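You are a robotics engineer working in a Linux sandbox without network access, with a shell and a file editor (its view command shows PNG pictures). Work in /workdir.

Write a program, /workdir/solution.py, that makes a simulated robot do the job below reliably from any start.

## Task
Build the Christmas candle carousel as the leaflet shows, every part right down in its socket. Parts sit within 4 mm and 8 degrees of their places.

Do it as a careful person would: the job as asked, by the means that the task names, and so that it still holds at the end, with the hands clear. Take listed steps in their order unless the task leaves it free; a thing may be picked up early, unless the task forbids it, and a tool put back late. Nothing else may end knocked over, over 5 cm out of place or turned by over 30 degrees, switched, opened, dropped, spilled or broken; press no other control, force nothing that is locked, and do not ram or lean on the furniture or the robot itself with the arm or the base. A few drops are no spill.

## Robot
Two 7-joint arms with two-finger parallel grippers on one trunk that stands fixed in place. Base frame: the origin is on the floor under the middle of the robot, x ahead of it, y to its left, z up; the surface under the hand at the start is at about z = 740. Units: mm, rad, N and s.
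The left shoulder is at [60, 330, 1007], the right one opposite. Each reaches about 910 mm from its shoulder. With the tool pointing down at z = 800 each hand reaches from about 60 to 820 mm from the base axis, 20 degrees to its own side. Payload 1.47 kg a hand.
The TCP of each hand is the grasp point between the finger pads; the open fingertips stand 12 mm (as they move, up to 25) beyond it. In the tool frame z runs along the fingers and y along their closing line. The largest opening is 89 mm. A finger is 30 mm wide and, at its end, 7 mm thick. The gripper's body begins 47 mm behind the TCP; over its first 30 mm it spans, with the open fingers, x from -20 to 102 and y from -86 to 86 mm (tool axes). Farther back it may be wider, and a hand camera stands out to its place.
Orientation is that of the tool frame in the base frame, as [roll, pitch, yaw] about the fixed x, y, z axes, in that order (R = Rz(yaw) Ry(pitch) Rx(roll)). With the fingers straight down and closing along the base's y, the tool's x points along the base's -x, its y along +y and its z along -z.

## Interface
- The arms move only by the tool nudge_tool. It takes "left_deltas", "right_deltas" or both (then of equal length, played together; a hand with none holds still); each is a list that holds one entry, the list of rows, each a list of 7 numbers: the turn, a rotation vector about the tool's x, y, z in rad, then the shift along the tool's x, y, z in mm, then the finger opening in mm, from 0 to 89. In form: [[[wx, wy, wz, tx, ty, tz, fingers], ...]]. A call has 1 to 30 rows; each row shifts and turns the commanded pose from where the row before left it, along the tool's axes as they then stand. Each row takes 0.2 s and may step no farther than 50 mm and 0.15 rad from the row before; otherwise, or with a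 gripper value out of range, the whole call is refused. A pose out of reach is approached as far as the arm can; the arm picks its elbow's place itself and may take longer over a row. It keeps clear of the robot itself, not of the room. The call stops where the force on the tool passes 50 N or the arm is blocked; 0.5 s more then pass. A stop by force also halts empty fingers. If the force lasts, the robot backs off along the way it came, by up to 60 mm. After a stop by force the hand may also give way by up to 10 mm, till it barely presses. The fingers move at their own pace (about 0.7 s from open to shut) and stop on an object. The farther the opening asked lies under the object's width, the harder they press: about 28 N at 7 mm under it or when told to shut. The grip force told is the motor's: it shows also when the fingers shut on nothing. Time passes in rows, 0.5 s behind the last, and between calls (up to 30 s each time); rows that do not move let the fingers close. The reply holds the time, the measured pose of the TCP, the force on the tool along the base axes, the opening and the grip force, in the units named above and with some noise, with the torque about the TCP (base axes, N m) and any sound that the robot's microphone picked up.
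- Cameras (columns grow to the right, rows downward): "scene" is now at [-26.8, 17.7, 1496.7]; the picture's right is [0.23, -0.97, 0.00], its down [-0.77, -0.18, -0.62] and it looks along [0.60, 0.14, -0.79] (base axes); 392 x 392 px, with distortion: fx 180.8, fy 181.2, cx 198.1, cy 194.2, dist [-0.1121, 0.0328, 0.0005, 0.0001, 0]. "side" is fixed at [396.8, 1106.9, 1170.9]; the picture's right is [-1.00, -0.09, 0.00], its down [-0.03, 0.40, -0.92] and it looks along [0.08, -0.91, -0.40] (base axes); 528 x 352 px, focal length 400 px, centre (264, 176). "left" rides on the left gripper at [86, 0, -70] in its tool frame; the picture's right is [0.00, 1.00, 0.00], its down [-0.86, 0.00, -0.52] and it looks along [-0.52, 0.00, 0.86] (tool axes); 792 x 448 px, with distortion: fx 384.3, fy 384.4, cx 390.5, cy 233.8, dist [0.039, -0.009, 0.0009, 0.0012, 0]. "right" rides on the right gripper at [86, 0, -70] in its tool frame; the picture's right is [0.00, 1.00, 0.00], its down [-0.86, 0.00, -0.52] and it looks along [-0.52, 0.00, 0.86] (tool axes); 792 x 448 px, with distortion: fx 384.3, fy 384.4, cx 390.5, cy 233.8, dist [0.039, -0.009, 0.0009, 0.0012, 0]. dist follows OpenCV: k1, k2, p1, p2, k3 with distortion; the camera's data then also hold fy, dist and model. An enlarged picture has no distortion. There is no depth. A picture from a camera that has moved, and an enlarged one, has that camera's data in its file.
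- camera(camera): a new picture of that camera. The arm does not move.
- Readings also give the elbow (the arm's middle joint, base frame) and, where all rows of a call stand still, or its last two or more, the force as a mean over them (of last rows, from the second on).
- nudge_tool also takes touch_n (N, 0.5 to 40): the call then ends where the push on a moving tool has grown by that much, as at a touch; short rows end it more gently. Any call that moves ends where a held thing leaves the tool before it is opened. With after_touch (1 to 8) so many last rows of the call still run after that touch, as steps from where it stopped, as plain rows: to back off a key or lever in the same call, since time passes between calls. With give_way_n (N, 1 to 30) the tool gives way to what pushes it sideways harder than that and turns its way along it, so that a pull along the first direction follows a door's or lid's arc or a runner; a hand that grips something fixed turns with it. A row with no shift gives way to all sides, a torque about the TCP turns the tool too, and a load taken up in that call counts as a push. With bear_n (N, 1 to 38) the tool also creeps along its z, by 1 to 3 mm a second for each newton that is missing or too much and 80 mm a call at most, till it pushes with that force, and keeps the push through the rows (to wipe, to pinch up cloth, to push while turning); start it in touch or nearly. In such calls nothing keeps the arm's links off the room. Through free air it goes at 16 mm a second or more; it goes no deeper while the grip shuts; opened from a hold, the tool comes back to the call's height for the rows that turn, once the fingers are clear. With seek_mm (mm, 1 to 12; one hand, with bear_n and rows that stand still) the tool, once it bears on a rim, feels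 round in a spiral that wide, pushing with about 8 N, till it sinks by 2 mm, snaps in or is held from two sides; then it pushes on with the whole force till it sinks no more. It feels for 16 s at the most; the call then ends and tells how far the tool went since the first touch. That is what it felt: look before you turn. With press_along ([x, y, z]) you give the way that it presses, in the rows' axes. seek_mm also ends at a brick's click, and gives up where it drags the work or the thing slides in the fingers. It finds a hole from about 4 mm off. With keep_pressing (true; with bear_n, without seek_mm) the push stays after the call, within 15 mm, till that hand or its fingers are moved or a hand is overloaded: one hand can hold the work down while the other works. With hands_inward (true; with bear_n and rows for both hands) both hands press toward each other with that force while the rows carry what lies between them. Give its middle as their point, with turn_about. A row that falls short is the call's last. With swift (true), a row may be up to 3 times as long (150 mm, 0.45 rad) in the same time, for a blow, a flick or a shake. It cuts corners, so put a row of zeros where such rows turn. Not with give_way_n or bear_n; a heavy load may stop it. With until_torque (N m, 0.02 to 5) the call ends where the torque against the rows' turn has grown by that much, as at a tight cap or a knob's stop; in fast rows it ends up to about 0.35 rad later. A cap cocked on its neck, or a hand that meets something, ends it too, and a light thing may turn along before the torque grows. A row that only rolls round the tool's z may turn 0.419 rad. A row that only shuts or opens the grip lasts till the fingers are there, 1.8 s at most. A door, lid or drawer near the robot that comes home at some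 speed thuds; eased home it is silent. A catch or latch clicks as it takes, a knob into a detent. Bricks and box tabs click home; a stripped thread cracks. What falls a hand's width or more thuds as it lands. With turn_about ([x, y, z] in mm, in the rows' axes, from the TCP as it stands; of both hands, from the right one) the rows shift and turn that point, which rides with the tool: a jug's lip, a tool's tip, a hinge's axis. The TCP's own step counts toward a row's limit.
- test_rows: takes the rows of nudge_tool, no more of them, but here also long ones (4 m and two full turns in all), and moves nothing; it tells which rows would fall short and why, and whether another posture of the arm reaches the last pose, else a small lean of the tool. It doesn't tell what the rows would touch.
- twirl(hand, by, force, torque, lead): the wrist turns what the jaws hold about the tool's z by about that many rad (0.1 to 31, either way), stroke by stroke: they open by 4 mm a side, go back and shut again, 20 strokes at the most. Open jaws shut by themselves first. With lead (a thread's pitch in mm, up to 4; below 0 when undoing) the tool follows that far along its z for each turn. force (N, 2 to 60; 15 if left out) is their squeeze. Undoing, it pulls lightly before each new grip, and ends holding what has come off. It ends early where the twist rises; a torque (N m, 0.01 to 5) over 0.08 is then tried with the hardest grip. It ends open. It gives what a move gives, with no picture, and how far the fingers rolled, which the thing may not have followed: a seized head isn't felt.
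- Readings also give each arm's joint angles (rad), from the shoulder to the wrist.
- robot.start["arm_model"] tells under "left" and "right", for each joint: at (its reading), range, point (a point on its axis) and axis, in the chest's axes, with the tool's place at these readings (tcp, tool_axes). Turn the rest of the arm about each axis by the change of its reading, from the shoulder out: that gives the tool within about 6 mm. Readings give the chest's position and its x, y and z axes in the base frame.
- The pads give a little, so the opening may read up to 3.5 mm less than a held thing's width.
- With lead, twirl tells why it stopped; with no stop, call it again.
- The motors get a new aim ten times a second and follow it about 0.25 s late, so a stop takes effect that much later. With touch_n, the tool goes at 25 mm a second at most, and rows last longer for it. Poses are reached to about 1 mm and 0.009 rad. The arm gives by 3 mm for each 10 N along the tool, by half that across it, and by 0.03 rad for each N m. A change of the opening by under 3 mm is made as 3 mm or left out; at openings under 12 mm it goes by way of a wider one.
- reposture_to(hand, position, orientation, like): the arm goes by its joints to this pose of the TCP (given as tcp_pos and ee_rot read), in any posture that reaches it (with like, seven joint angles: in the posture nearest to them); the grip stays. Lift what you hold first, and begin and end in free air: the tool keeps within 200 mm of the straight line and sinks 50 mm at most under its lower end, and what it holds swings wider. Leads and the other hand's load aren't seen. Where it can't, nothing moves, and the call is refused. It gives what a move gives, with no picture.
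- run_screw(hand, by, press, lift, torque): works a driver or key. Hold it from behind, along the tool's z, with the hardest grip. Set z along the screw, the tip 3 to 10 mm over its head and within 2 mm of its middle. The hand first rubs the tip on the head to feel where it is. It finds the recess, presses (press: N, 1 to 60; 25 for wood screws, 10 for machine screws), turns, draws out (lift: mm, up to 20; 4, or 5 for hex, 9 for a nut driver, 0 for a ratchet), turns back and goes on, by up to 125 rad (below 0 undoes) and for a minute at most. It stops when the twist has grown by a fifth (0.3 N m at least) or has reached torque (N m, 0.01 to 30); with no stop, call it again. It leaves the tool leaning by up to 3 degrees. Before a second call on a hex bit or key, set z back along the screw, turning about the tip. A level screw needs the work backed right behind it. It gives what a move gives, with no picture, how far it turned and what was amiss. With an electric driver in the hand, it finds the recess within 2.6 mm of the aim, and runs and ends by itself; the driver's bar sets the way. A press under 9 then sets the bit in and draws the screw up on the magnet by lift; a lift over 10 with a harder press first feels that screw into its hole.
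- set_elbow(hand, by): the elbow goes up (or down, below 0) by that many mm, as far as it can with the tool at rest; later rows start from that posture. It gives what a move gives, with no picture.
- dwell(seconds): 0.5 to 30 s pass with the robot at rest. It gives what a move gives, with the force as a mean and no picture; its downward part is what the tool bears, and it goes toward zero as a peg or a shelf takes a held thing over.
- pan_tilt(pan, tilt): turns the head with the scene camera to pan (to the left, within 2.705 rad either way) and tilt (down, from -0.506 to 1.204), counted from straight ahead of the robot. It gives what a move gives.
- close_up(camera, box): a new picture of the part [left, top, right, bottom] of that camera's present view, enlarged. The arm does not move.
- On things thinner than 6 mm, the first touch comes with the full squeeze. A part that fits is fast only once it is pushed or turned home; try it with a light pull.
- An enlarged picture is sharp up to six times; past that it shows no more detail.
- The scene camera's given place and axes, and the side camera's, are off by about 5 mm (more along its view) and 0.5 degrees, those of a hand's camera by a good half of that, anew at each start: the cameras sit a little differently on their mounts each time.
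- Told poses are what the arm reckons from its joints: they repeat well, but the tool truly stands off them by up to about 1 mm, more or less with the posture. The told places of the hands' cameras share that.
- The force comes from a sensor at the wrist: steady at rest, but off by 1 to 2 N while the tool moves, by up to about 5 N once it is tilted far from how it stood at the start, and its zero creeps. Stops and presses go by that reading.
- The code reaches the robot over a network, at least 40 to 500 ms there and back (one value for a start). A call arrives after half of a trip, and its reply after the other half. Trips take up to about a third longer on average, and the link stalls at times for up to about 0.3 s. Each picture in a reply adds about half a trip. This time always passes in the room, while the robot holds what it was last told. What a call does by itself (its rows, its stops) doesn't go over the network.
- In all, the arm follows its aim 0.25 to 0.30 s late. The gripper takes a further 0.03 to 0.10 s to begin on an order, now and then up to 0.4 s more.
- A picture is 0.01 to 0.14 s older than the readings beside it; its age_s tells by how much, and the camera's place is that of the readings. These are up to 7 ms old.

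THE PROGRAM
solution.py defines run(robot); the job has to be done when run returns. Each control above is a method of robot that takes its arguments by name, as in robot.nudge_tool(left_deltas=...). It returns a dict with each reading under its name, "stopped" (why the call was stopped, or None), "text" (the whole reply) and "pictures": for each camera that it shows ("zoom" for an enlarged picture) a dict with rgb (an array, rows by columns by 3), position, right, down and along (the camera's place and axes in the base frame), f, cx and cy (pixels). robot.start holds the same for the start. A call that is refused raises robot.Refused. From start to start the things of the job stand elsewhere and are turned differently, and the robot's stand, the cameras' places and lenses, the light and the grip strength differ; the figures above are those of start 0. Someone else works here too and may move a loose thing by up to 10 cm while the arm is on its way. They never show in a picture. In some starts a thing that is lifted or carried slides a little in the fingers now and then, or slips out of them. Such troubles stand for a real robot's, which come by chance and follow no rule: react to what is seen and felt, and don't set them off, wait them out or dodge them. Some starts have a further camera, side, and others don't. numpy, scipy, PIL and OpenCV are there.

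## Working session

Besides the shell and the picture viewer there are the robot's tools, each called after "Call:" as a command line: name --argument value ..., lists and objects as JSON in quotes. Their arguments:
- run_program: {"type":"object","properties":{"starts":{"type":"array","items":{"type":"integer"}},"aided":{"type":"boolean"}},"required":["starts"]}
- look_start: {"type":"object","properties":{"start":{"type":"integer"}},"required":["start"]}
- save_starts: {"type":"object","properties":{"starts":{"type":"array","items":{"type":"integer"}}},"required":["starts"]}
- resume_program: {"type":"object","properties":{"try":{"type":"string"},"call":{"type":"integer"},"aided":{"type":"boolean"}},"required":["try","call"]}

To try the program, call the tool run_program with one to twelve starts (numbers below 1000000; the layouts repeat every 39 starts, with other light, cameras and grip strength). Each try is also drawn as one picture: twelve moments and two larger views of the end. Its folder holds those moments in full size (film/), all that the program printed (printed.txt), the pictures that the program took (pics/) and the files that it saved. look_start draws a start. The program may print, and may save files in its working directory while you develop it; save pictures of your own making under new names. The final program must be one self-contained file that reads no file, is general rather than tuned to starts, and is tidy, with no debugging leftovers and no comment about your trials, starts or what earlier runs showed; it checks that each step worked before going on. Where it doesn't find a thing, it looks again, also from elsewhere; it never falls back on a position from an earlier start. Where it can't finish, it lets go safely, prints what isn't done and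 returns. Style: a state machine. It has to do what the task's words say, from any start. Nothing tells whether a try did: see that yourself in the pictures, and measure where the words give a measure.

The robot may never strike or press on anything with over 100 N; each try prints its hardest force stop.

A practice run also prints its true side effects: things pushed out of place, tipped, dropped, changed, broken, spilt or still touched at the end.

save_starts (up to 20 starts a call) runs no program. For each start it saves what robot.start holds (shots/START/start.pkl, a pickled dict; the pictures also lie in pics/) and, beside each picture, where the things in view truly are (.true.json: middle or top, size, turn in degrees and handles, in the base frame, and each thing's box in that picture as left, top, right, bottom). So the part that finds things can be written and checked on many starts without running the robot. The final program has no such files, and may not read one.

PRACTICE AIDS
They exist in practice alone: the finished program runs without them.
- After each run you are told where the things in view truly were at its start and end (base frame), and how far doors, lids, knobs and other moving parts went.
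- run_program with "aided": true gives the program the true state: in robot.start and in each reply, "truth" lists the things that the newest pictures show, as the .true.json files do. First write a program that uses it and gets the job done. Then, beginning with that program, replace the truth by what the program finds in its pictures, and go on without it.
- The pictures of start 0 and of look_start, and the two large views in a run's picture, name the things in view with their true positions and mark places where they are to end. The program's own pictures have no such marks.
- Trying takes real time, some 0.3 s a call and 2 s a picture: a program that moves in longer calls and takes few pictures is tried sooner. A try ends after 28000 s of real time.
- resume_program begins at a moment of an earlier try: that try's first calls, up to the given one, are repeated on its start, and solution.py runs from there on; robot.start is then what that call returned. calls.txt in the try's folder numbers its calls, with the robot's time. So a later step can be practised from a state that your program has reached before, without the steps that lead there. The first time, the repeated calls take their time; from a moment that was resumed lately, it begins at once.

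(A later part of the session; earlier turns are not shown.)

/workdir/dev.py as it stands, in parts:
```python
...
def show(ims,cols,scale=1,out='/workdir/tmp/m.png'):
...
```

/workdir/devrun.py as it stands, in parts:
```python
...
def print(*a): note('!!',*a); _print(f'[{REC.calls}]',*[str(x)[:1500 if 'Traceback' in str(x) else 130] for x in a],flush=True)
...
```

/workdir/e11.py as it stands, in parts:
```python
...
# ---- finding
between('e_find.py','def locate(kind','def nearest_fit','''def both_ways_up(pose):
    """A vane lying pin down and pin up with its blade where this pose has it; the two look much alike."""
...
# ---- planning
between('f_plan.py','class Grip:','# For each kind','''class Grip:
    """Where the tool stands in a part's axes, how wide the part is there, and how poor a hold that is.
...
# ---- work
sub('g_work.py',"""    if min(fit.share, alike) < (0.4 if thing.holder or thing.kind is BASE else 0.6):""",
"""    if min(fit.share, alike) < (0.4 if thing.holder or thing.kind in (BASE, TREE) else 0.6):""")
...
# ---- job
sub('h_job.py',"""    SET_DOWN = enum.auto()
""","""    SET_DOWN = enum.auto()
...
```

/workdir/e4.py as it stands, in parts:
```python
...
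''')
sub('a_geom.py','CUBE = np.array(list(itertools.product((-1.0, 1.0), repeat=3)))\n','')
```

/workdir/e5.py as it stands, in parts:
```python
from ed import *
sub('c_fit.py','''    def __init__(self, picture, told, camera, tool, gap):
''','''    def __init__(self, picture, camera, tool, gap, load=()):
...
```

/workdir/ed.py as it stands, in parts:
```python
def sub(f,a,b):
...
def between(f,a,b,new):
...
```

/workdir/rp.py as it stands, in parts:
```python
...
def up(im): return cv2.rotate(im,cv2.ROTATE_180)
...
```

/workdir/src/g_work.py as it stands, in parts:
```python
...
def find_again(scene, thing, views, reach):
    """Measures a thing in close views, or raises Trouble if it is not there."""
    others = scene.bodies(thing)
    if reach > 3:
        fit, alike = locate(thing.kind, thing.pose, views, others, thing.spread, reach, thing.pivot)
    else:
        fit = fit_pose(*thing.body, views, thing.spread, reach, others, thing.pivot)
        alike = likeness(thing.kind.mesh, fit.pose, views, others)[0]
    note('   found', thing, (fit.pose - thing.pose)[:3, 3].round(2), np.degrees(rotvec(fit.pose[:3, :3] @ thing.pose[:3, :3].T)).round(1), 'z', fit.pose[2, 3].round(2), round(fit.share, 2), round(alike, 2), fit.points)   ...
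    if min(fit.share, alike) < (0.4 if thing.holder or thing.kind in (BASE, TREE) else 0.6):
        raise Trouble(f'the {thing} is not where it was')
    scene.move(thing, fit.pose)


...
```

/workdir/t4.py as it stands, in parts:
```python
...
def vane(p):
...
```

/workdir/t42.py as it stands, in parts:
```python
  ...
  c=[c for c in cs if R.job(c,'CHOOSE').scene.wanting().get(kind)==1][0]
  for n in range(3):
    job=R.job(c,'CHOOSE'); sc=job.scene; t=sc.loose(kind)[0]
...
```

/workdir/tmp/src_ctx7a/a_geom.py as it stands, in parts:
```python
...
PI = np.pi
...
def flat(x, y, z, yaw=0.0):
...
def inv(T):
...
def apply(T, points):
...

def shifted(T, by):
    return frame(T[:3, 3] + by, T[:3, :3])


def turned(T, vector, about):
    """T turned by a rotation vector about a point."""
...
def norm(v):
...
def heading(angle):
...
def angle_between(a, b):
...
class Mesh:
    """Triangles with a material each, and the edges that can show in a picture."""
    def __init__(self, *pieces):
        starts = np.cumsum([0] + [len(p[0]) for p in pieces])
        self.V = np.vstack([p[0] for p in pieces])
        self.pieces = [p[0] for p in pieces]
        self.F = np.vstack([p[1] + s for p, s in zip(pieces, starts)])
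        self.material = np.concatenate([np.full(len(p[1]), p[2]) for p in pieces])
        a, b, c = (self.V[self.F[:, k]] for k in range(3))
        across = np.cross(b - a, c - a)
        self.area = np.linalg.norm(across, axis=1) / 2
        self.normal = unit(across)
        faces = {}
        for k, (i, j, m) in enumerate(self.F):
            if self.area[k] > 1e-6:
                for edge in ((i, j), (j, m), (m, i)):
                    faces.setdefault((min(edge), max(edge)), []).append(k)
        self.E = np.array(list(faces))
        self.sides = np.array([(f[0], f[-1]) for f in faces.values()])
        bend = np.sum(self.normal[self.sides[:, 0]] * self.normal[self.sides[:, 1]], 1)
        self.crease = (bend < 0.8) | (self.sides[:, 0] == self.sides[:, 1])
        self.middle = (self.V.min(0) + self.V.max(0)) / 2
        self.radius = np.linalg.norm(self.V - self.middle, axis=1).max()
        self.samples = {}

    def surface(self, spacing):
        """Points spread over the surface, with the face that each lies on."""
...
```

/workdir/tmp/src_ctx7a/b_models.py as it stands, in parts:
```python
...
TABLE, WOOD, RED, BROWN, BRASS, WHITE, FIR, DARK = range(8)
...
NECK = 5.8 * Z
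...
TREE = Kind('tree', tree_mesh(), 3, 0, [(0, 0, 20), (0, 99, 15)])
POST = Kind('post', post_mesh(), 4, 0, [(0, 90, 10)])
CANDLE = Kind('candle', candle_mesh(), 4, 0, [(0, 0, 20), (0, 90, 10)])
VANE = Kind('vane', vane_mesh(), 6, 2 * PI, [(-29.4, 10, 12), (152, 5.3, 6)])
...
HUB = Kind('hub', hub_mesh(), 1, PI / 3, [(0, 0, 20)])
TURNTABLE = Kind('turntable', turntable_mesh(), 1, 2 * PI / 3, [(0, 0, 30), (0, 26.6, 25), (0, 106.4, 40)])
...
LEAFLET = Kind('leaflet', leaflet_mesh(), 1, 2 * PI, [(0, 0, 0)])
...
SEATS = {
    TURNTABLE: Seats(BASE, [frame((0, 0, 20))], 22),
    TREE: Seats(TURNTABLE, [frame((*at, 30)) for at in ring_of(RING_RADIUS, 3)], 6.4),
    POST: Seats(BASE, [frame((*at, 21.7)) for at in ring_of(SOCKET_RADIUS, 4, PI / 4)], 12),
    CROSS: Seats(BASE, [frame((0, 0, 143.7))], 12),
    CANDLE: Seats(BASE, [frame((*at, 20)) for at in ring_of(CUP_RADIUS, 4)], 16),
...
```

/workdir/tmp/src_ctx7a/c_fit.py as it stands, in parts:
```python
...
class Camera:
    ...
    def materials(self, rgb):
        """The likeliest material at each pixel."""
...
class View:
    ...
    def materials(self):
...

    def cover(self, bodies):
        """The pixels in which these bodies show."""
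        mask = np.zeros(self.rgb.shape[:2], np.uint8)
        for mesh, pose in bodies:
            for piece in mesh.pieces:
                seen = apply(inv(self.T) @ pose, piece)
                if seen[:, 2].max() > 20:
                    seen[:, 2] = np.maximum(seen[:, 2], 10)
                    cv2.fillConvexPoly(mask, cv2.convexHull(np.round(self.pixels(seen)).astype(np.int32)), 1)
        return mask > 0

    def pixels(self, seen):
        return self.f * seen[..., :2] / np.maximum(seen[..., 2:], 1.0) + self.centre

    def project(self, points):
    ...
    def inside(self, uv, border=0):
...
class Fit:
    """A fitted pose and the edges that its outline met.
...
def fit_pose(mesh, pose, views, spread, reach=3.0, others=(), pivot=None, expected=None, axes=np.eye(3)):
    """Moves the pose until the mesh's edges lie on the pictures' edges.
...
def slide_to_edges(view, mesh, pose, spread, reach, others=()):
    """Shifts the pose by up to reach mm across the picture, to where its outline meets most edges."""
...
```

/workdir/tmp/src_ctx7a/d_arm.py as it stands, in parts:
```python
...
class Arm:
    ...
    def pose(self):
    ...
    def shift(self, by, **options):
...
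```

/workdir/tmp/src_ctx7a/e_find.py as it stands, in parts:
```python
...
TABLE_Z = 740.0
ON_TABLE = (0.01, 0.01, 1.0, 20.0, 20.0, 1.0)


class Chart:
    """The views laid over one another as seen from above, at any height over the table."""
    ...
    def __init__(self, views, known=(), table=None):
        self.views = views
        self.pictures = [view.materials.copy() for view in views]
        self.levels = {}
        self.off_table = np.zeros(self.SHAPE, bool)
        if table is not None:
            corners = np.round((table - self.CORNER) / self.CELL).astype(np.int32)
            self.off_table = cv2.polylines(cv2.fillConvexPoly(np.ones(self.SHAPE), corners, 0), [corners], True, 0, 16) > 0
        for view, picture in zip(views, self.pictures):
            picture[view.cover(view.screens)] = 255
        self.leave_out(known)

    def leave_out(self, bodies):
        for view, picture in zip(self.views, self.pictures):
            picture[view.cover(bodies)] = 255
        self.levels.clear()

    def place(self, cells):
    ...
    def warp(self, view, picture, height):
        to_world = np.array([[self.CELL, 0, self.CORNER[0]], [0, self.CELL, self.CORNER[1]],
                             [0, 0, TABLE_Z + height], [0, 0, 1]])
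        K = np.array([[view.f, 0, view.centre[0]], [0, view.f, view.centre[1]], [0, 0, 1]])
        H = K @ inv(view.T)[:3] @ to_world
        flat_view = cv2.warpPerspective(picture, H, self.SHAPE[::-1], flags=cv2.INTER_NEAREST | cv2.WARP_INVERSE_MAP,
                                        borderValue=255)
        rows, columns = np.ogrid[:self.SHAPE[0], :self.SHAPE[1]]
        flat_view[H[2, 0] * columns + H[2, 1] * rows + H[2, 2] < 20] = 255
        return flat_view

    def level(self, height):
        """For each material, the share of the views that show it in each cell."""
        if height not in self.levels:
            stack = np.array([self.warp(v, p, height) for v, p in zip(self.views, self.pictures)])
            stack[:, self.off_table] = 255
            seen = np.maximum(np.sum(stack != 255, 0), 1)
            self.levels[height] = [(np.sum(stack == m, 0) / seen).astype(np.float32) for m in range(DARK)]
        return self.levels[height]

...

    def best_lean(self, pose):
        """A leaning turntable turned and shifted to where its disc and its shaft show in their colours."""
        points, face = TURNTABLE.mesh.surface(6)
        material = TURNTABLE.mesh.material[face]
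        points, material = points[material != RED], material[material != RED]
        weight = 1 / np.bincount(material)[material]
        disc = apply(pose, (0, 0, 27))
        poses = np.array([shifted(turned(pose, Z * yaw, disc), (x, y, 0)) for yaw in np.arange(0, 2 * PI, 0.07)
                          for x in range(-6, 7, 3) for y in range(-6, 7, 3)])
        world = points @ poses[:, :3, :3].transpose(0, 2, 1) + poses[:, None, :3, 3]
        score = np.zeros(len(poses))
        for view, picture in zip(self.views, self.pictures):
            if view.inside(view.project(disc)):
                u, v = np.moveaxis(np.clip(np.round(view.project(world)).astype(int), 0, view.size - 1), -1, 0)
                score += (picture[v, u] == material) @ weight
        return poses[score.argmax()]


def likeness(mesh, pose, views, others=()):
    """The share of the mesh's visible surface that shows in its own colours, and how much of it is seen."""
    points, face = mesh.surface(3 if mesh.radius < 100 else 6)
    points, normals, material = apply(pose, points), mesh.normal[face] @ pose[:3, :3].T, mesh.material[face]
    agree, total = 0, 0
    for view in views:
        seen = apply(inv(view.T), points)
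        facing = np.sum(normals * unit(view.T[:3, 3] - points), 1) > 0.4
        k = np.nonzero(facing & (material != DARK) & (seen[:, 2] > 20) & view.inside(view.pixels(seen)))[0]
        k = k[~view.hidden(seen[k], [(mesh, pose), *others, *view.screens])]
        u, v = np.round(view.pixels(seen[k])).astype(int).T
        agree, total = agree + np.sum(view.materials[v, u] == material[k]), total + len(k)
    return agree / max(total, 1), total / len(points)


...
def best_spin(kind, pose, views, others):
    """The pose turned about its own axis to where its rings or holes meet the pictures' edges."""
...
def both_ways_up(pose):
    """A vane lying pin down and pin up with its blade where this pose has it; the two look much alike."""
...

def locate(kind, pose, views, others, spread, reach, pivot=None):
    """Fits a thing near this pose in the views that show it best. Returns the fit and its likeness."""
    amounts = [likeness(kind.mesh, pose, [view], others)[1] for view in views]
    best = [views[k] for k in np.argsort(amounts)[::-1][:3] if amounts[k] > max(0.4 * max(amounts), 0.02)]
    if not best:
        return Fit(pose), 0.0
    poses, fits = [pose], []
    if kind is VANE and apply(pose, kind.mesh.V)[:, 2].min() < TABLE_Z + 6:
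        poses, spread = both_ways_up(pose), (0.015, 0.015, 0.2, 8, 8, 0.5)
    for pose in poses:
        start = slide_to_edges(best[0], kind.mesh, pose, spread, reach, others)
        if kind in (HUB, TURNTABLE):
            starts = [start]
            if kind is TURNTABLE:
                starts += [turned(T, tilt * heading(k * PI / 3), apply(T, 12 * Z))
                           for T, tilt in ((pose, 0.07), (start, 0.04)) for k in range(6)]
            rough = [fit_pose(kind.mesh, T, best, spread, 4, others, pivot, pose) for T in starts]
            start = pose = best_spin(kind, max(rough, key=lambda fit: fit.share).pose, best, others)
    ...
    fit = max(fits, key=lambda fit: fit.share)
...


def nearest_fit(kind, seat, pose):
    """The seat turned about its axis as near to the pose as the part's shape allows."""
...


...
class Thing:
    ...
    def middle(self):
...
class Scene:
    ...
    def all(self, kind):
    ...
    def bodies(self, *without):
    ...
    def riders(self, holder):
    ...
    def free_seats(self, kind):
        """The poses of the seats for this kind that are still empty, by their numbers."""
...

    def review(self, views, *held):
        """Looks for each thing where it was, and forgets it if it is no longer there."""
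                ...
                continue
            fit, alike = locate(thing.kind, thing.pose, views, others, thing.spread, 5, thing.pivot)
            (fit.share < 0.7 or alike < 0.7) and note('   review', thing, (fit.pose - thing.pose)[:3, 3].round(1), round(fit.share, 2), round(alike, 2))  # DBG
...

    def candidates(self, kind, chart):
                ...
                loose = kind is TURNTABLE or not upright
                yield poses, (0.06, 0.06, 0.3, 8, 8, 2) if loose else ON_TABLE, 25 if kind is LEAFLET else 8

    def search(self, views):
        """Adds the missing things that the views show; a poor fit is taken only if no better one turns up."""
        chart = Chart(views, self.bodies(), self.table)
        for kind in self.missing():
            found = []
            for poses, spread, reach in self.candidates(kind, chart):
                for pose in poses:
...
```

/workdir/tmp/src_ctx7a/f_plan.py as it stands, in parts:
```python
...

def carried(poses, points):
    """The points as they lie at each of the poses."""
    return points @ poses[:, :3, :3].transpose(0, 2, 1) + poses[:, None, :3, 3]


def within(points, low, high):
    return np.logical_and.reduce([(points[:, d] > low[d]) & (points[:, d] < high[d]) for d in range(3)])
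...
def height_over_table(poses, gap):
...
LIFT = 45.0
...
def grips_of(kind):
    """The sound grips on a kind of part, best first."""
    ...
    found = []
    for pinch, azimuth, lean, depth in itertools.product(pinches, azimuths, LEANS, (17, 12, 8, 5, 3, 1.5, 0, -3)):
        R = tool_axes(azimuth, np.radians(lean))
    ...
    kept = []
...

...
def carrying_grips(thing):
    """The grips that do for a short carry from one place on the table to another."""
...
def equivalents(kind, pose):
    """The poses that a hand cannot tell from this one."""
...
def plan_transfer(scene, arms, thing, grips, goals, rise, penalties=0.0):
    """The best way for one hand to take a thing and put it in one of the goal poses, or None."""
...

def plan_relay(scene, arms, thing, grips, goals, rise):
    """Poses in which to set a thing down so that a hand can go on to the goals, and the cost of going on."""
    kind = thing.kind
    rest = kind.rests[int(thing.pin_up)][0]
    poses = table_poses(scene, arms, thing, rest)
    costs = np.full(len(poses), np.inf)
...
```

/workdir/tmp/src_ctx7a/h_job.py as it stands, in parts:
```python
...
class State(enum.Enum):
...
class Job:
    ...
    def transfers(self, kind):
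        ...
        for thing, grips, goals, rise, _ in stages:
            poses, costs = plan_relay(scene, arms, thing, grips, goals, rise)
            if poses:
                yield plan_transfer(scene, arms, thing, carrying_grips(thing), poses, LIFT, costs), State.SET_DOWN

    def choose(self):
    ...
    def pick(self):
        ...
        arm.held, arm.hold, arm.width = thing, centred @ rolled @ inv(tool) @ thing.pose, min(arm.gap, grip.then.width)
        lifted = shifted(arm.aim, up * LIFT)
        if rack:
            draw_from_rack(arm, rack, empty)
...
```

```bash
cd /workdir && cat > t43.py <<'EOF'
from dry import *
for kind in (TREE,POST,CANDLE):
    lying=equivalents(kind,flat(0,0,740)@kind.rests[-1][0]); up=flat(0,0,740)
    o=[]
    for g in grips_of(kind):
        ln=round(np.degrees(np.arctan2(g.pose[2,0],-g.pose[2,2])))
        T=np.array(lying)@g.pose; T=T[(T[:,2,2]<-0.15)&(np.abs(T[:,2,1])<0.02)]
        if abs(ln)>=30 and len(T):
            low=min(height_over_table(T,g.width).max(),height_over_table(T,g.opening).max())
            if low>0.5: o.append((ln,round(g.cost,1),round(low,1),round(height_over_table((up@g.pose)[None],g.opening)[0])))
    print(kind.name,[tuple(map(float,x)) for x in sorted(o)])
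EOF
python t43.py
```

```text
tree [(-75.0, 4.9, 2.0, -74.0), (-75.0, 5.2, 3.8, -73.0), (-75.0, 5.4, 0.9, -67.0), (-75.0, 5.6, 5.2, -73.0), (-75.0, 6.0, 2.7, -66.0), (-75.0, 6.4, 4.1, -66.0), (-60.0, 3.8, 1.0, -42.0), (-45.0, 3.8, 0.9, -4.0), (60.0, 3.8, 1.0, 0.0), (60.0, 4.7, 3.4, 2.0), (75.0, 4.9, 2.0, -13.0), (75.0, 5.1, 3.8, -13.0), (75.0, 5.3, 0.9, -6.0), (75.0, 5.4, 5.2, -13.0), (75.0, 5.8, 2.7, -6.0), (75.0, 6.1, 6.5, -12.0), (90.0, 6.3, 2.3, -41.0), (90.0, 6.5, 5.3, -41.0), (90.0, 6.7, 1.2, -34.0), (90.0, 6.7, 7.2, -41.0), (90.0, 6.8, 4.2, -34.0), (90.0, 7.0, 6.1, -34.0), (90.0, 7.0, 8.7, -41.0), (90.0, 7.3, 7.6, -34.0), (90.0, 7.6, 3.2, -28.0), (90.0, 7.7, 5.2, -28.0), (90.0, 8.0, 6.7, -28.0)]
post [(-75.0, 4.9, 1.6, 25.0), (-75.0, 5.1, 1.6, -21.0), (-75.0, 5.3, 3.0, 26.0), (-75.0, 5.7, 3.0, -20.0), (-60.0, 4.0, 2.1, 13.0), (-60.0, 4.7, 2.1, 59.0), (60.0, 4.1, 2.1, 55.0), (60.0, 4.5, 2.1, 101.0), (75.0, 4.9, 1.6, 86.0), (75.0, 5.1, 1.6, 40.0), (75.0, 5.2, 3.0, 86.0), (75.0, 5.5, 3.0, 40.0), (90.0, 6.1, 1.9, 57.0), (90.0, 6.3, 1.9, 11.0), (90.0, 6.3, 3.9, 57.0), (90.0, 6.5, 3.9, 11.0), (90.0, 6.7, 5.4, 57.0), (90.0, 6.9, 5.4, 11.0)]
candle [(-75.0, 4.9, 1.9, -32.0), (-75.0, 5.0, 1.9, -43.0), (-60.0, 4.0, 1.0, -9.0), (-60.0, 4.0, 1.0, 2.0), (60.0, 3.9, 1.0, 33.0), (60.0, 4.2, 1.0, 44.0), (75.0, 5.0, 1.9, 29.0), (75.0, 5.1, 1.9, 18.0), (90.0, 5.9, 0.8, 0.0), (90.0, 6.2, 0.8, -11.0), (90.0, 6.2, 2.8, 0.0), (90.0, 6.4, 2.8, -11.0), (90.0, 6.5, 4.3, 0.0), (90.0, 6.8, 4.3, -11.0)]
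```

```bash
cd /workdir && python - <<'EOF'
from ed import *
sub('f_plan.py','(17, 12, 8, 5, 3, 1.5, 0, -3)','(17, 12, 8, 5, 3, 1.5, 0, -2, -4)')
sub('f_plan.py','''def plan_relay(scene, arms, thing, grips, goals, rise):
    """Poses in which to set a thing down so that a hand can go on to the goals, and the cost of going on."""
    kind = thing.kind
    rest = kind.rests[int(thing.pin_up)][0]
''','''def relay_rests(thing):
    """The ways in which a thing may be set down for a fresh grip: as it came, or else lying as it does now."""
    rests = [rest for rest, _ in thing.kind.rests]
    if thing.kind is VANE:
        return [rests[int(thing.pin_up)]]
    return rests if thing.kind in (TREE, CANDLE) and thing.pose[2, 2] < 0.9 else rests[:1]


def plan_relay(scene, arms, thing, rest, grips, goals, rise):
    """Poses in which to set a thing down so that a hand can go on to the goals, and the cost of going on."""
    kind = thing.kind
''')
sub('h_job.py','''            poses, costs = plan_relay(scene, arms, thing, grips, goals, rise)
            if poses:
                yield plan_transfer(scene, arms, thing, carrying_grips(thing), poses, LIFT, costs), State.SET_DOWN
''','''            for rest in relay_rests(thing):
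                poses, costs = plan_relay(scene, arms, thing, rest, grips, goals, rise)
                if poses:
                    yield plan_transfer(scene, arms, thing, carrying_grips(thing), poses, LIFT, costs), State.SET_DOWN
''')
EOF
python t43.py | cut -c1-700; sed -i 's/for n in range(3)/for n in range(5)/' t42.py; (timeout 550 python t42.py 027_start40 0 > tmp/a.txt &  timeout 550 python t42.py 027_start50 1 > tmp/b.txt; wait); cat tmp/a.txt tmp/b.txt
```

```text
tree [(-75.0, 4.9, 2.0, -74.0), (-75.0, 5.2, 3.8, -73.0), (-75.0, 5.4, 0.9, -67.0), (-75.0, 5.6, 5.2, -73.0), (-75.0, 6.0, 2.7, -66.0), (-75.0, 6.4, 4.1, -66.0), (-60.0, 3.8, 1.0, -42.0), (-45.0, 3.7, 2.1, 6.0), (-45.0, 3.8, 0.9, -4.0), (60.0, 3.8, 1.0, 0.0), (60.0, 4.7, 3.4, 2.0), (75.0, 4.9, 2.0, -13.0), (75.0, 5.1, 3.8, -13.0), (75.0, 5.3, 0.9, -6.0), (75.0, 5.4, 5.2, -13.0), (75.0, 5.8, 2.7, -6.0), (75.0, 6.1, 6.5, -12.0), (90.0, 6.3, 2.3, -41.0), (90.0, 6.5, 5.3, -41.0), (90.0, 6.7, 1.2, -34.0), (90.0, 6.7, 7.2, -41.0), (90.0, 6.8, 4.2, -34.0), (90.0, 7.0, 6.1, -34.0), (90.0, 7.0, 8.7, -41.0), (90.0, 7.3, 7.6, -34.0), (90.0, 7.6, 3.2, -28.0), (90.0, 7.7, 5.2, -28.0), (90.0, 8.0, 6.7, -2
post [(-75.0, 4.9, 1.6, 25.0), (-75.0, 5.1, 1.6, -21.0), (-75.0, 5.3, 3.0, 26.0), (-75.0, 5.7, 3.0, -20.0), (-60.0, 3.9, 1.3, 13.0), (-60.0, 4.1, 1.2, 59.0), (-60.0, 4.3, 3.0, 14.0), (60.0, 4.0, 1.2, 101.0), (60.0, 4.0, 1.3, 54.0), (60.0, 4.3, 3.0, 55.0), (75.0, 4.9, 1.6, 86.0), (75.0, 5.1, 1.6, 40.0), (75.0, 5.2, 3.0, 86.0), (75.0, 5.5, 3.0, 40.0), (90.0, 6.1, 1.9, 57.0), (90.0, 6.3, 1.9, 11.0), (90.0, 6.3, 3.9, 57.0), (90.0, 6.5, 3.9, 11.0), (90.0, 6.7, 5.4, 57.0), (90.0, 6.9, 5.4, 11.0)]
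candle [(-75.0, 4.9, 1.9, -32.0), (-75.0, 5.0, 1.9, -43.0), (-75.0, 5.8, 3.8, -42.0), (-60.0, 4.2, 1.9, -8.0), (-60.0, 4.6, 1.9, 3.0), (60.0, 4.1, 1.9, 33.0), (75.0, 5.0, 1.9, 29.0), (75.0, 5.1, 1.9, 18.0), (75.0, 5.8, 3.8, 18.0), (90.0, 5.9, 0.8, 0.0), (90.0, 6.2, 0.8, -11.0), (90.0, 6.2, 2.8, 0.0), (90.0, 6.4, 2.8, -11.0), (90.0, 6.5, 4.3, 0.0), (90.0, 6.8, 4.3, -11.0)]
tree [614.  38. 751.] 10s ['CARRY left lean 75 cost 14.9 up 1.0']
tree [ 707. -115.  751.] 8s ['CARRY right lean 75 cost 15.1 up 1.0']
tree [753. 209. 751.] 7s ['SET_DOWN left lean 90 cost 23.2 up -0.2', 'CARRY right lean -45 cost 6.6 up 1.0']
tree [703. -19. 751.] 8s ['CARRY right lean 75 cost 14.2 up 1.0']
tree [414. 345. 751.] 8s ['SET_DOWN left lean 75 cost 20.0 up -0.2', 'CARRY right lean -45 cost 6.6 up 1.0']
post [368. -31. 748.] 1s ['CARRY left lean -60 cost 5.3 up 1.0']
post [728.  34. 748.] 0s ['CARRY left lean -60 cost 5.2 up 1.0']
post [385. 223. 748.] 0s ['CARRY right lean -60 cost 5.2 up 1.0']
post [424. 349. 748.] 0s ['CARRY right lean -60 cost 5.1 up 1.0']
post [797. 386. 748.] 0s ['CARRY left lean -75 cost 6.1 up 1.0']
candle [735. 402. 747.] 13s ['SET_DOWN left lean 90 cost 12.8 up 0.0', 'CARRY right lean 60 cost 5.3 up 1.0']
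candle [381. 380. 747.] 0s ['CARRY left lean 60 cost 5.7 up 1.0']
candle [677. 174. 747.] 0s ['CARRY left lean -60 cost 5.5 up 1.0']
candle [658. 395. 747.] 13s ['CARRY left lean 75 cost 9.5 up 1.0']
candle [685. 161. 747.] 13s ['SET_DOWN left lean 90 cost 12.6 up 0.0', 'CARRY right lean 60 cost 5.3 up 1.0']
tree [479. 215. 751.] 0s ['CARRY left lean -45 cost 6.4 up 1.0']
tree [447. -98. 751.] 0s ['CARRY right lean -45 cost 6.2 up 1.0']
tree [ 578. -173.  751.] 11s ['SET_DOWN right lean 60 cost 11.4 up 1.0', 'CARRY left lean -20 cost 2.6 up 1.0']
tree [389. 108. 751.] 10s ['CARRY right lean 75 cost 14.2 up 1.0']
tree [653. -85. 751.] 8s ['SET_DOWN right lean 75 cost 20.8 up -0.2', 'CARRY left lean -45 cost 5.7 up 1.0']
post [407. 139. 748.] 1s ['CARRY left lean 60 cost 4.9 up 1.0']
post [ 745. -144.  748.] 0s ['CARRY right lean -75 cost 6.0 up 1.0']
post [407. 143. 748.] 0s ['CARRY right lean -60 cost 5.2 up 1.0']
post [736. 172. 748.] 8s ['SLIDE left lean 90 cost 1.4 up 0.0', 'CARRY left lean 60 cost 5.1 up 1.0']
post [458. 247. 748.] 0s ['CARRY left lean 60 cost 5.1 up 1.0']
candle [ 778. -191.  747.] 25s ['SLIDE right lean 110 cost 3.4 up 0.0', 'SET_DOWN right lean 90 cost 12.6 up 0.0', 'CARRY right lean 60 cost 5.1 up 1.0']
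candle [388.  14. 747.] 0s ['CARRY right lean 60 cost 5.2 up 1.0']
candle [ 639. -101.  747.] 13s ['SET_DOWN right lean 90 cost 13.9 up 0.0', 'CARRY right lean 60 cost 5.1 up 1.0']
candle [ 388. -106.  747.] 0s ['CARRY right lean -60 cost 5.6 up 1.0']
candle [ 644. -121.  747.] 0s ['CARRY right lean -60 cost 6.3 up 1.0']
```

```bash
cd /workdir && cat > e12.py <<'EOF'
from ed import *
sub('a_geom.py',"self.pieces = [p[0] for p in pieces]","self.pieces = pieces")
between('c_fit.py','    def cover(self, bodies):','    def pixels(','''    def cover(self, bodies):
        """For each material, the pixels in which it shows on these bodies."""
        masks = np.zeros((DARK + 1, *self.rgb.shape[:2]), np.uint8)
        for mesh, pose in bodies:
            for vertices, _, material in mesh.pieces:
                seen = apply(inv(self.T) @ pose, vertices)
                if seen[:, 2].max() > 20:
                    seen[:, 2] = np.maximum(seen[:, 2], 10)
                    outline = cv2.convexHull(np.round(self.pixels(seen)).astype(np.int32))
                    cv2.fillConvexPoly(masks[material], outline, 1)
        return masks > 0

''')
sub('e_find.py',"picture[view.cover(view.screens)] = 255","picture[view.cover(view.screens).any(0)] = UNSEEN")
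sub('e_find.py','''    def leave_out(self, bodies):
        for view, picture in zip(self.views, self.pictures):
            picture[view.cover(bodies)] = 255
''','''    def leave_out(self, bodies):
        """Blanks these bodies, but not what lies on them in other colours."""
        for view, picture in zip(self.views, self.pictures):
            picture[np.take_along_axis(view.cover(bodies), view.materials[None], 0)[0]] = UNSEEN
''')
sub('e_find.py',"borderValue=255)","borderValue=UNSEEN)")
sub('e_find.py',"< 20] = 255","< 20] = UNSEEN")
sub('e_find.py',"stack[:, self.off_table] = 255","stack[:, self.off_table] = UNSEEN")
sub('e_find.py',"stack != 255","stack != UNSEEN")
sub('e_find.py',"ON_TABLE = (0.01, 0.01, 1.0, 20.0, 20.0, 1.0)\n","ON_TABLE = (0.01, 0.01, 1.0, 20.0, 20.0, 1.0)\nANYHOW = (0.1, 0.1, 0.2, 8.0, 8.0, 3.0)\nUNSEEN = 255\n")
between('e_find.py','    def best_lean(self, pose):','def likeness(','''    def agreement(self, poses, points, material):
        """For each pose, how well the points show in their own colours; each material counts about alike."""
        weight = np.bincount(material)[material] ** -0.7
        world, score = carried(poses, points), np.zeros(len(poses))
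        for view, picture in zip(self.views, self.pictures):
            if view.inside(view.project(world.mean((0, 1)))):
                u, v = np.moveaxis(np.clip(np.round(view.project(world)).astype(int), 0, view.size - 1), -1, 0)
                score += ((picture[v, u] == material) + 0.4 * (picture[v, u] == UNSEEN)) @ weight
        return score

    def best_lean(self, pose):
        """A leaning turntable turned and shifted to where its disc and its shaft show."""
        points, face = TURNTABLE.mesh.surface(6)
        material, disc = TURNTABLE.mesh.material[face], apply(pose, (0, 0, 27))
        poses = np.array([shifted(turned(pose, Z * yaw, disc), (x, y, 0)) for yaw in np.arange(0, 2 * PI, 0.07)
                          for x in range(-6, 7, 3) for y in range(-6, 7, 3)])
        return poses[self.agreement(poses, points[material != RED], material[material != RED]).argmax()]

    def best_tumble(self, kind, pose):
        """A part that may lie on something or lean on it, rolled, tilted and raised to where it shows."""
        random, mesh = np.random.default_rng(0), kind.mesh
        points, face = mesh.surface(5)
        roll = 4 * X * (kind is VANE)
        poses = np.array([pose @ turned(np.eye(4), roll * random.normal(), NECK) for _ in range(30)])
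        for scale in 0.8 ** np.arange(12):
            turns = Rotation.from_rotvec(random.normal(0, 0.25 * scale, (16 * len(poses), 3))).as_matrix()
            poses = np.repeat(poses, 16, 0)
            middles = carried(poses, mesh.middle[None])[:, 0] + random.normal(0, 8 * scale, (len(poses), 3))
            poses[:, :3, :3] = turns @ poses[:, :3, :3]
            poses[:, :3, 3] = middles - poses[:, :3, :3] @ mesh.middle
            poses[:, 2, 3] += np.maximum(0, TABLE_Z - carried(poses, points)[..., 2].min(1))
            poses = poses[np.argsort(-self.agreement(poses, points, mesh.material[face]))[:30]]
        return poses[0]


''')
between('e_find.py','def locate(','def nearest_fit(','''def best_views(mesh, pose, views, others):
    amounts = [likeness(mesh, pose, [view], others)[1] for view in views]
    return [views[k] for k in np.argsort(amounts)[::-1][:3] if amounts[k] > max(0.4 * max(amounts), 0.02)]


def locate(kind, pose, views, others, spread, reach, pivot=None):
    """Fits a thing near this pose in the views that show it best. Returns the fit and its likeness."""
    best = best_views(kind.mesh, pose, views, others)
    if not best:
        return Fit(pose), 0.0
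    guesses, fits = [(pose, spread, 0)], []
    if kind is VANE and apply(pose, kind.mesh.V)[:, 2].min() < TABLE_Z + 6:
        guesses = [(rest, (0.015, 0.015, 0.2, 8, 8, 0.5), 0.1) for rest in both_ways_up(pose)]
        if all(angle_between(rest[:3, 2], pose[:3, 2]) > 0.15 for rest in both_ways_up(pose)):
            guesses.append((pose, ANYHOW, 0))
    for pose, spread, favour in guesses:
        start = slide_to_edges(best[0], kind.mesh, pose, spread, reach, others)
        if kind in (HUB, TURNTABLE):
            starts = [start]
            if kind is TURNTABLE:
                starts += [turned(T, tilt * heading(k * PI / 3), apply(T, 12 * Z))
                           for T, tilt in ((pose, 0.07), (start, 0.04)) for k in range(6)]
            rough = [fit_pose(kind.mesh, T, best, spread, 4, others, pivot, pose) for T in starts]
            start = pose = best_spin(kind, max(rough, key=lambda fit: fit.share).pose, best, others)
        fits += [(fit_pose(kind.mesh, T, best, spread, width, others, pivot, pose), favour)
                 for T, width in ((pose, 2.5), (start, 0.6 * reach + 1))]
    fit, _ = max(fits, key=lambda entry: entry[0].share + entry[1])
    return fit, likeness(kind.mesh, fit.pose, best, others)[0]


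''')
sub('e_find.py','''    def review(self, views, *held):''','''    def half_in(self, thing):
        """The number of the seat in which a part stands without being right down, if it does."""
        for k, seat in self.free_seats(thing.kind).items():
            offset = (inv(seat) @ thing.pose)[:3, 3]
            if norm(offset[:2]) < 4 and offset[2] < 0.7 * SEATS[thing.kind].depth and seat[:3, 2] @ thing.pose[:3, 2] > 0.98:
                return k
        return None

    def relocate(self, thing, views, reach):
        """Fits a known thing anew. Once vanes cover the hub's holes, it is they that show how it is turned."""
        others, vanes = self.bodies(thing), self.riders(thing) if thing.kind is HUB else []
        if len(vanes) < 3:
            return locate(thing.kind, thing.pose, views, others, thing.spread, reach, thing.pivot)
        rotor = Mesh(*[(apply(inv(thing.pose) @ part.pose, vertices), faces, material)
                       for part in (thing, *vanes) for vertices, faces, material in part.kind.mesh.pieces])
        rest = self.bodies(thing, *vanes)
        views = best_views(rotor, thing.pose, views, rest)
        fits = [fit_pose(rotor, thing.pose @ flat(0, 0, 0, spin), views, thing.spread, 5, rest, thing.pivot)
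                for spin in np.arange(-0.5, 0.51, 0.1)]
        pose = max(fits, key=lambda fit: fit.share).pose
        others = rest + [(VANE.mesh, pose @ inv(thing.pose) @ vane.pose) for vane in vanes]
        fit = fit_pose(HUB.mesh, pose, views, (0.04, 0.04, 0.01, 8, 8, 1), 2, others, thing.pivot)
        return fit, likeness(HUB.mesh, fit.pose, views, others)[0]

    def review(self, views, *held):''')
sub('e_find.py',"fit, alike = locate(thing.kind, thing.pose, views, others, thing.spread, 5, thing.pivot)","fit, alike = self.relocate(thing, views, 5)")
sub('g_work.py',"fit, alike = locate(thing.kind, thing.pose, views, others, thing.spread, reach, thing.pivot)","fit, alike = scene.relocate(thing, views, reach)")
sub('e_find.py','''                yield poses, (0.06, 0.06, 0.3, 8, 8, 2) if loose else ON_TABLE, 25 if kind is LEAFLET else 8
''','''                yield poses, (0.06, 0.06, 0.3, 8, 8, 2) if loose else ON_TABLE, 25 if kind is LEAFLET else 8
        for lift in (0, 20) if kind in SEATS and kind is not TURNTABLE else ():
            wanted, (rest, height) = kind.count - len(self.all(kind)), kind.rests[-1]
            if wanted:
                matches = chart.matches(kind.mesh, shifted(rest, lift * Z), height + lift, 2 * PI, wanted + 1)
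                poses = [chart.best_tumble(kind, pose) for score, pose in matches if score > 0.2]
                yield poses + [pose @ turned(np.eye(4), PI * X, NECK) for pose in poses if kind is VANE], ANYHOW, 5
''')
# move carried()
sub('f_plan.py','''def carried(poses, points):
    """The points as they lie at each of the poses."""
    return points @ poses[:, :3, :3].transpose(0, 2, 1) + poses[:, None, :3, 3]


''','')
sub('a_geom.py','''def shifted(T, by):''','''def carried(poses, points):
    """The points as they lie at each of the poses."""
    return points @ poses[:, :3, :3].transpose(0, 2, 1) + poses[:, None, :3, 3]


def shifted(T, by):''')
sub('h_job.py','''        lifted = shifted(arm.aim, up * LIFT)
''','''        self.seat = scene.half_in(thing)
        if self.seat is not None and self.setbacks < 4:
            self.errand = State.CARRY
            arm.shift(-(SEATS[thing.kind].depth + 5) * thing.pose[:3, 2], step=1.2, touch_n=9)
            return State.RELEASE
        lifted = shifted(arm.aim, up * LIFT)
''')
EOF
python e12.py; cat t31.py; grep -n "pieces" *.py src/*.py | grep -v "^e[0-9]\|solution" | cut -c1-140
```

```text
from rp import *
import time
for run in sys.argv[1:]:
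    R=Run(run); c=[p[0] for p in R.points if p[1]=='CHOOSE'][0]; job=R.job(c)
    views=[R.view(k,job) for k in R.shots(0,c)]
    old=job.scene; sc=Scene(); sc.table=old.table; t=time.time(); sc.search(views)
    print(run,len(views),round(time.time()-t),[k.name for k in sc.missing()], 'tilt',np.degrees(np.arccos(sc.one(TURNTABLE).pose[2,2])).round(1))
    for p in better_base_poses(sc,job.arms)[:1]: print('  base',sc.one(BASE).pose[:2,3],'->',p[:2,3], [round(float(d[0])) for d in distances(job.arms,p[None,:2,3])])
t19.py:15:            b=copy.copy(v); b.screens=[block_behind_fingers(v)]; f=fit_pose(finger_mesh(v.gap,pieces=3),v.tool,[b],(.005,.005,.005
t22.py:9:    m=finger_mesh(v.gap,pieces=3); v.screens=[]
src/a_geom.py:95:    def __init__(self, *pieces):
src/a_geom.py:96:        starts = np.cumsum([0] + [len(p[0]) for p in pieces])
src/a_geom.py:97:        self.V = np.vstack([p[0] for p in pieces])
src/a_geom.py:98:        self.pieces = pieces
src/a_geom.py:99:        self.F = np.vstack([p[1] + s for p, s in zip(pieces, starts)])
src/a_geom.py:100:        self.material = np.concatenate([np.full(len(p[1]), p[2]) for p in pieces])
src/b_models.py:107:def finger_mesh(gap, grow=0.0, pieces=5):
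src/b_models.py:109:                  for k, spans in enumerate(finger_boxes(gap)) if k % 5 < pieces])
src/c_fit.py:62:            for vertices, _, material in mesh.pieces:
src/e_find.py:160:    match = sighting(bare, finger_mesh(view.gap, pieces=3), view.tool, [], 5)
src/e_find.py:409:                       for part in (thing, *vanes) for vertices, faces, material in part.kind.mesh.pieces])
```

```bash
cd /workdir && ls && wc -l src/*.py
```

```text
build.py
dev.py
devrun.py
dry.py
e1.py
e10.py
e11.py
e12.py
e2.py
e3.py
e4.py
e5.py
e6.py
e7.py
e8.py
e9.py
ed.py
explib.py
hv.py
lg.py
lv.py
mont.py
mv.py
nv.sh
off.py
ov.py
pics
pm.py
rot.py
rp.py
runs
shots
solution.py
src
st.py
start0
sv.py
t1.py
t10.py
t11.py
t12.py
t13.py
t14.py
t15.py
t16.py
t17.py
t18.py
t19.py
t2.py
t20.py
t21.py
t22.py
t23.py
t24.py
t25.py
t26.py
t27.py
t28.py
t29.py
t3.py
t30.py
t31.py
t32.py
t33.py
t34.py
t35.py
t36.py
t37.py
t38.py
t39.py
t4.py
t40.py
t41.py
t42.py
t43.py
t5.py
t6.py
t7.py
t8.py
t9.py
tmp
topmap.py
x1.py
x2.py
x3.py
zv.py
   173 src/a_geom.py
   159 src/b_models.py
   249 src/c_fit.py
   220 src/d_arm.py
   482 src/e_find.py
   481 src/f_plan.py
   249 src/g_work.py
   346 src/h_job.py
  2359 total
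```

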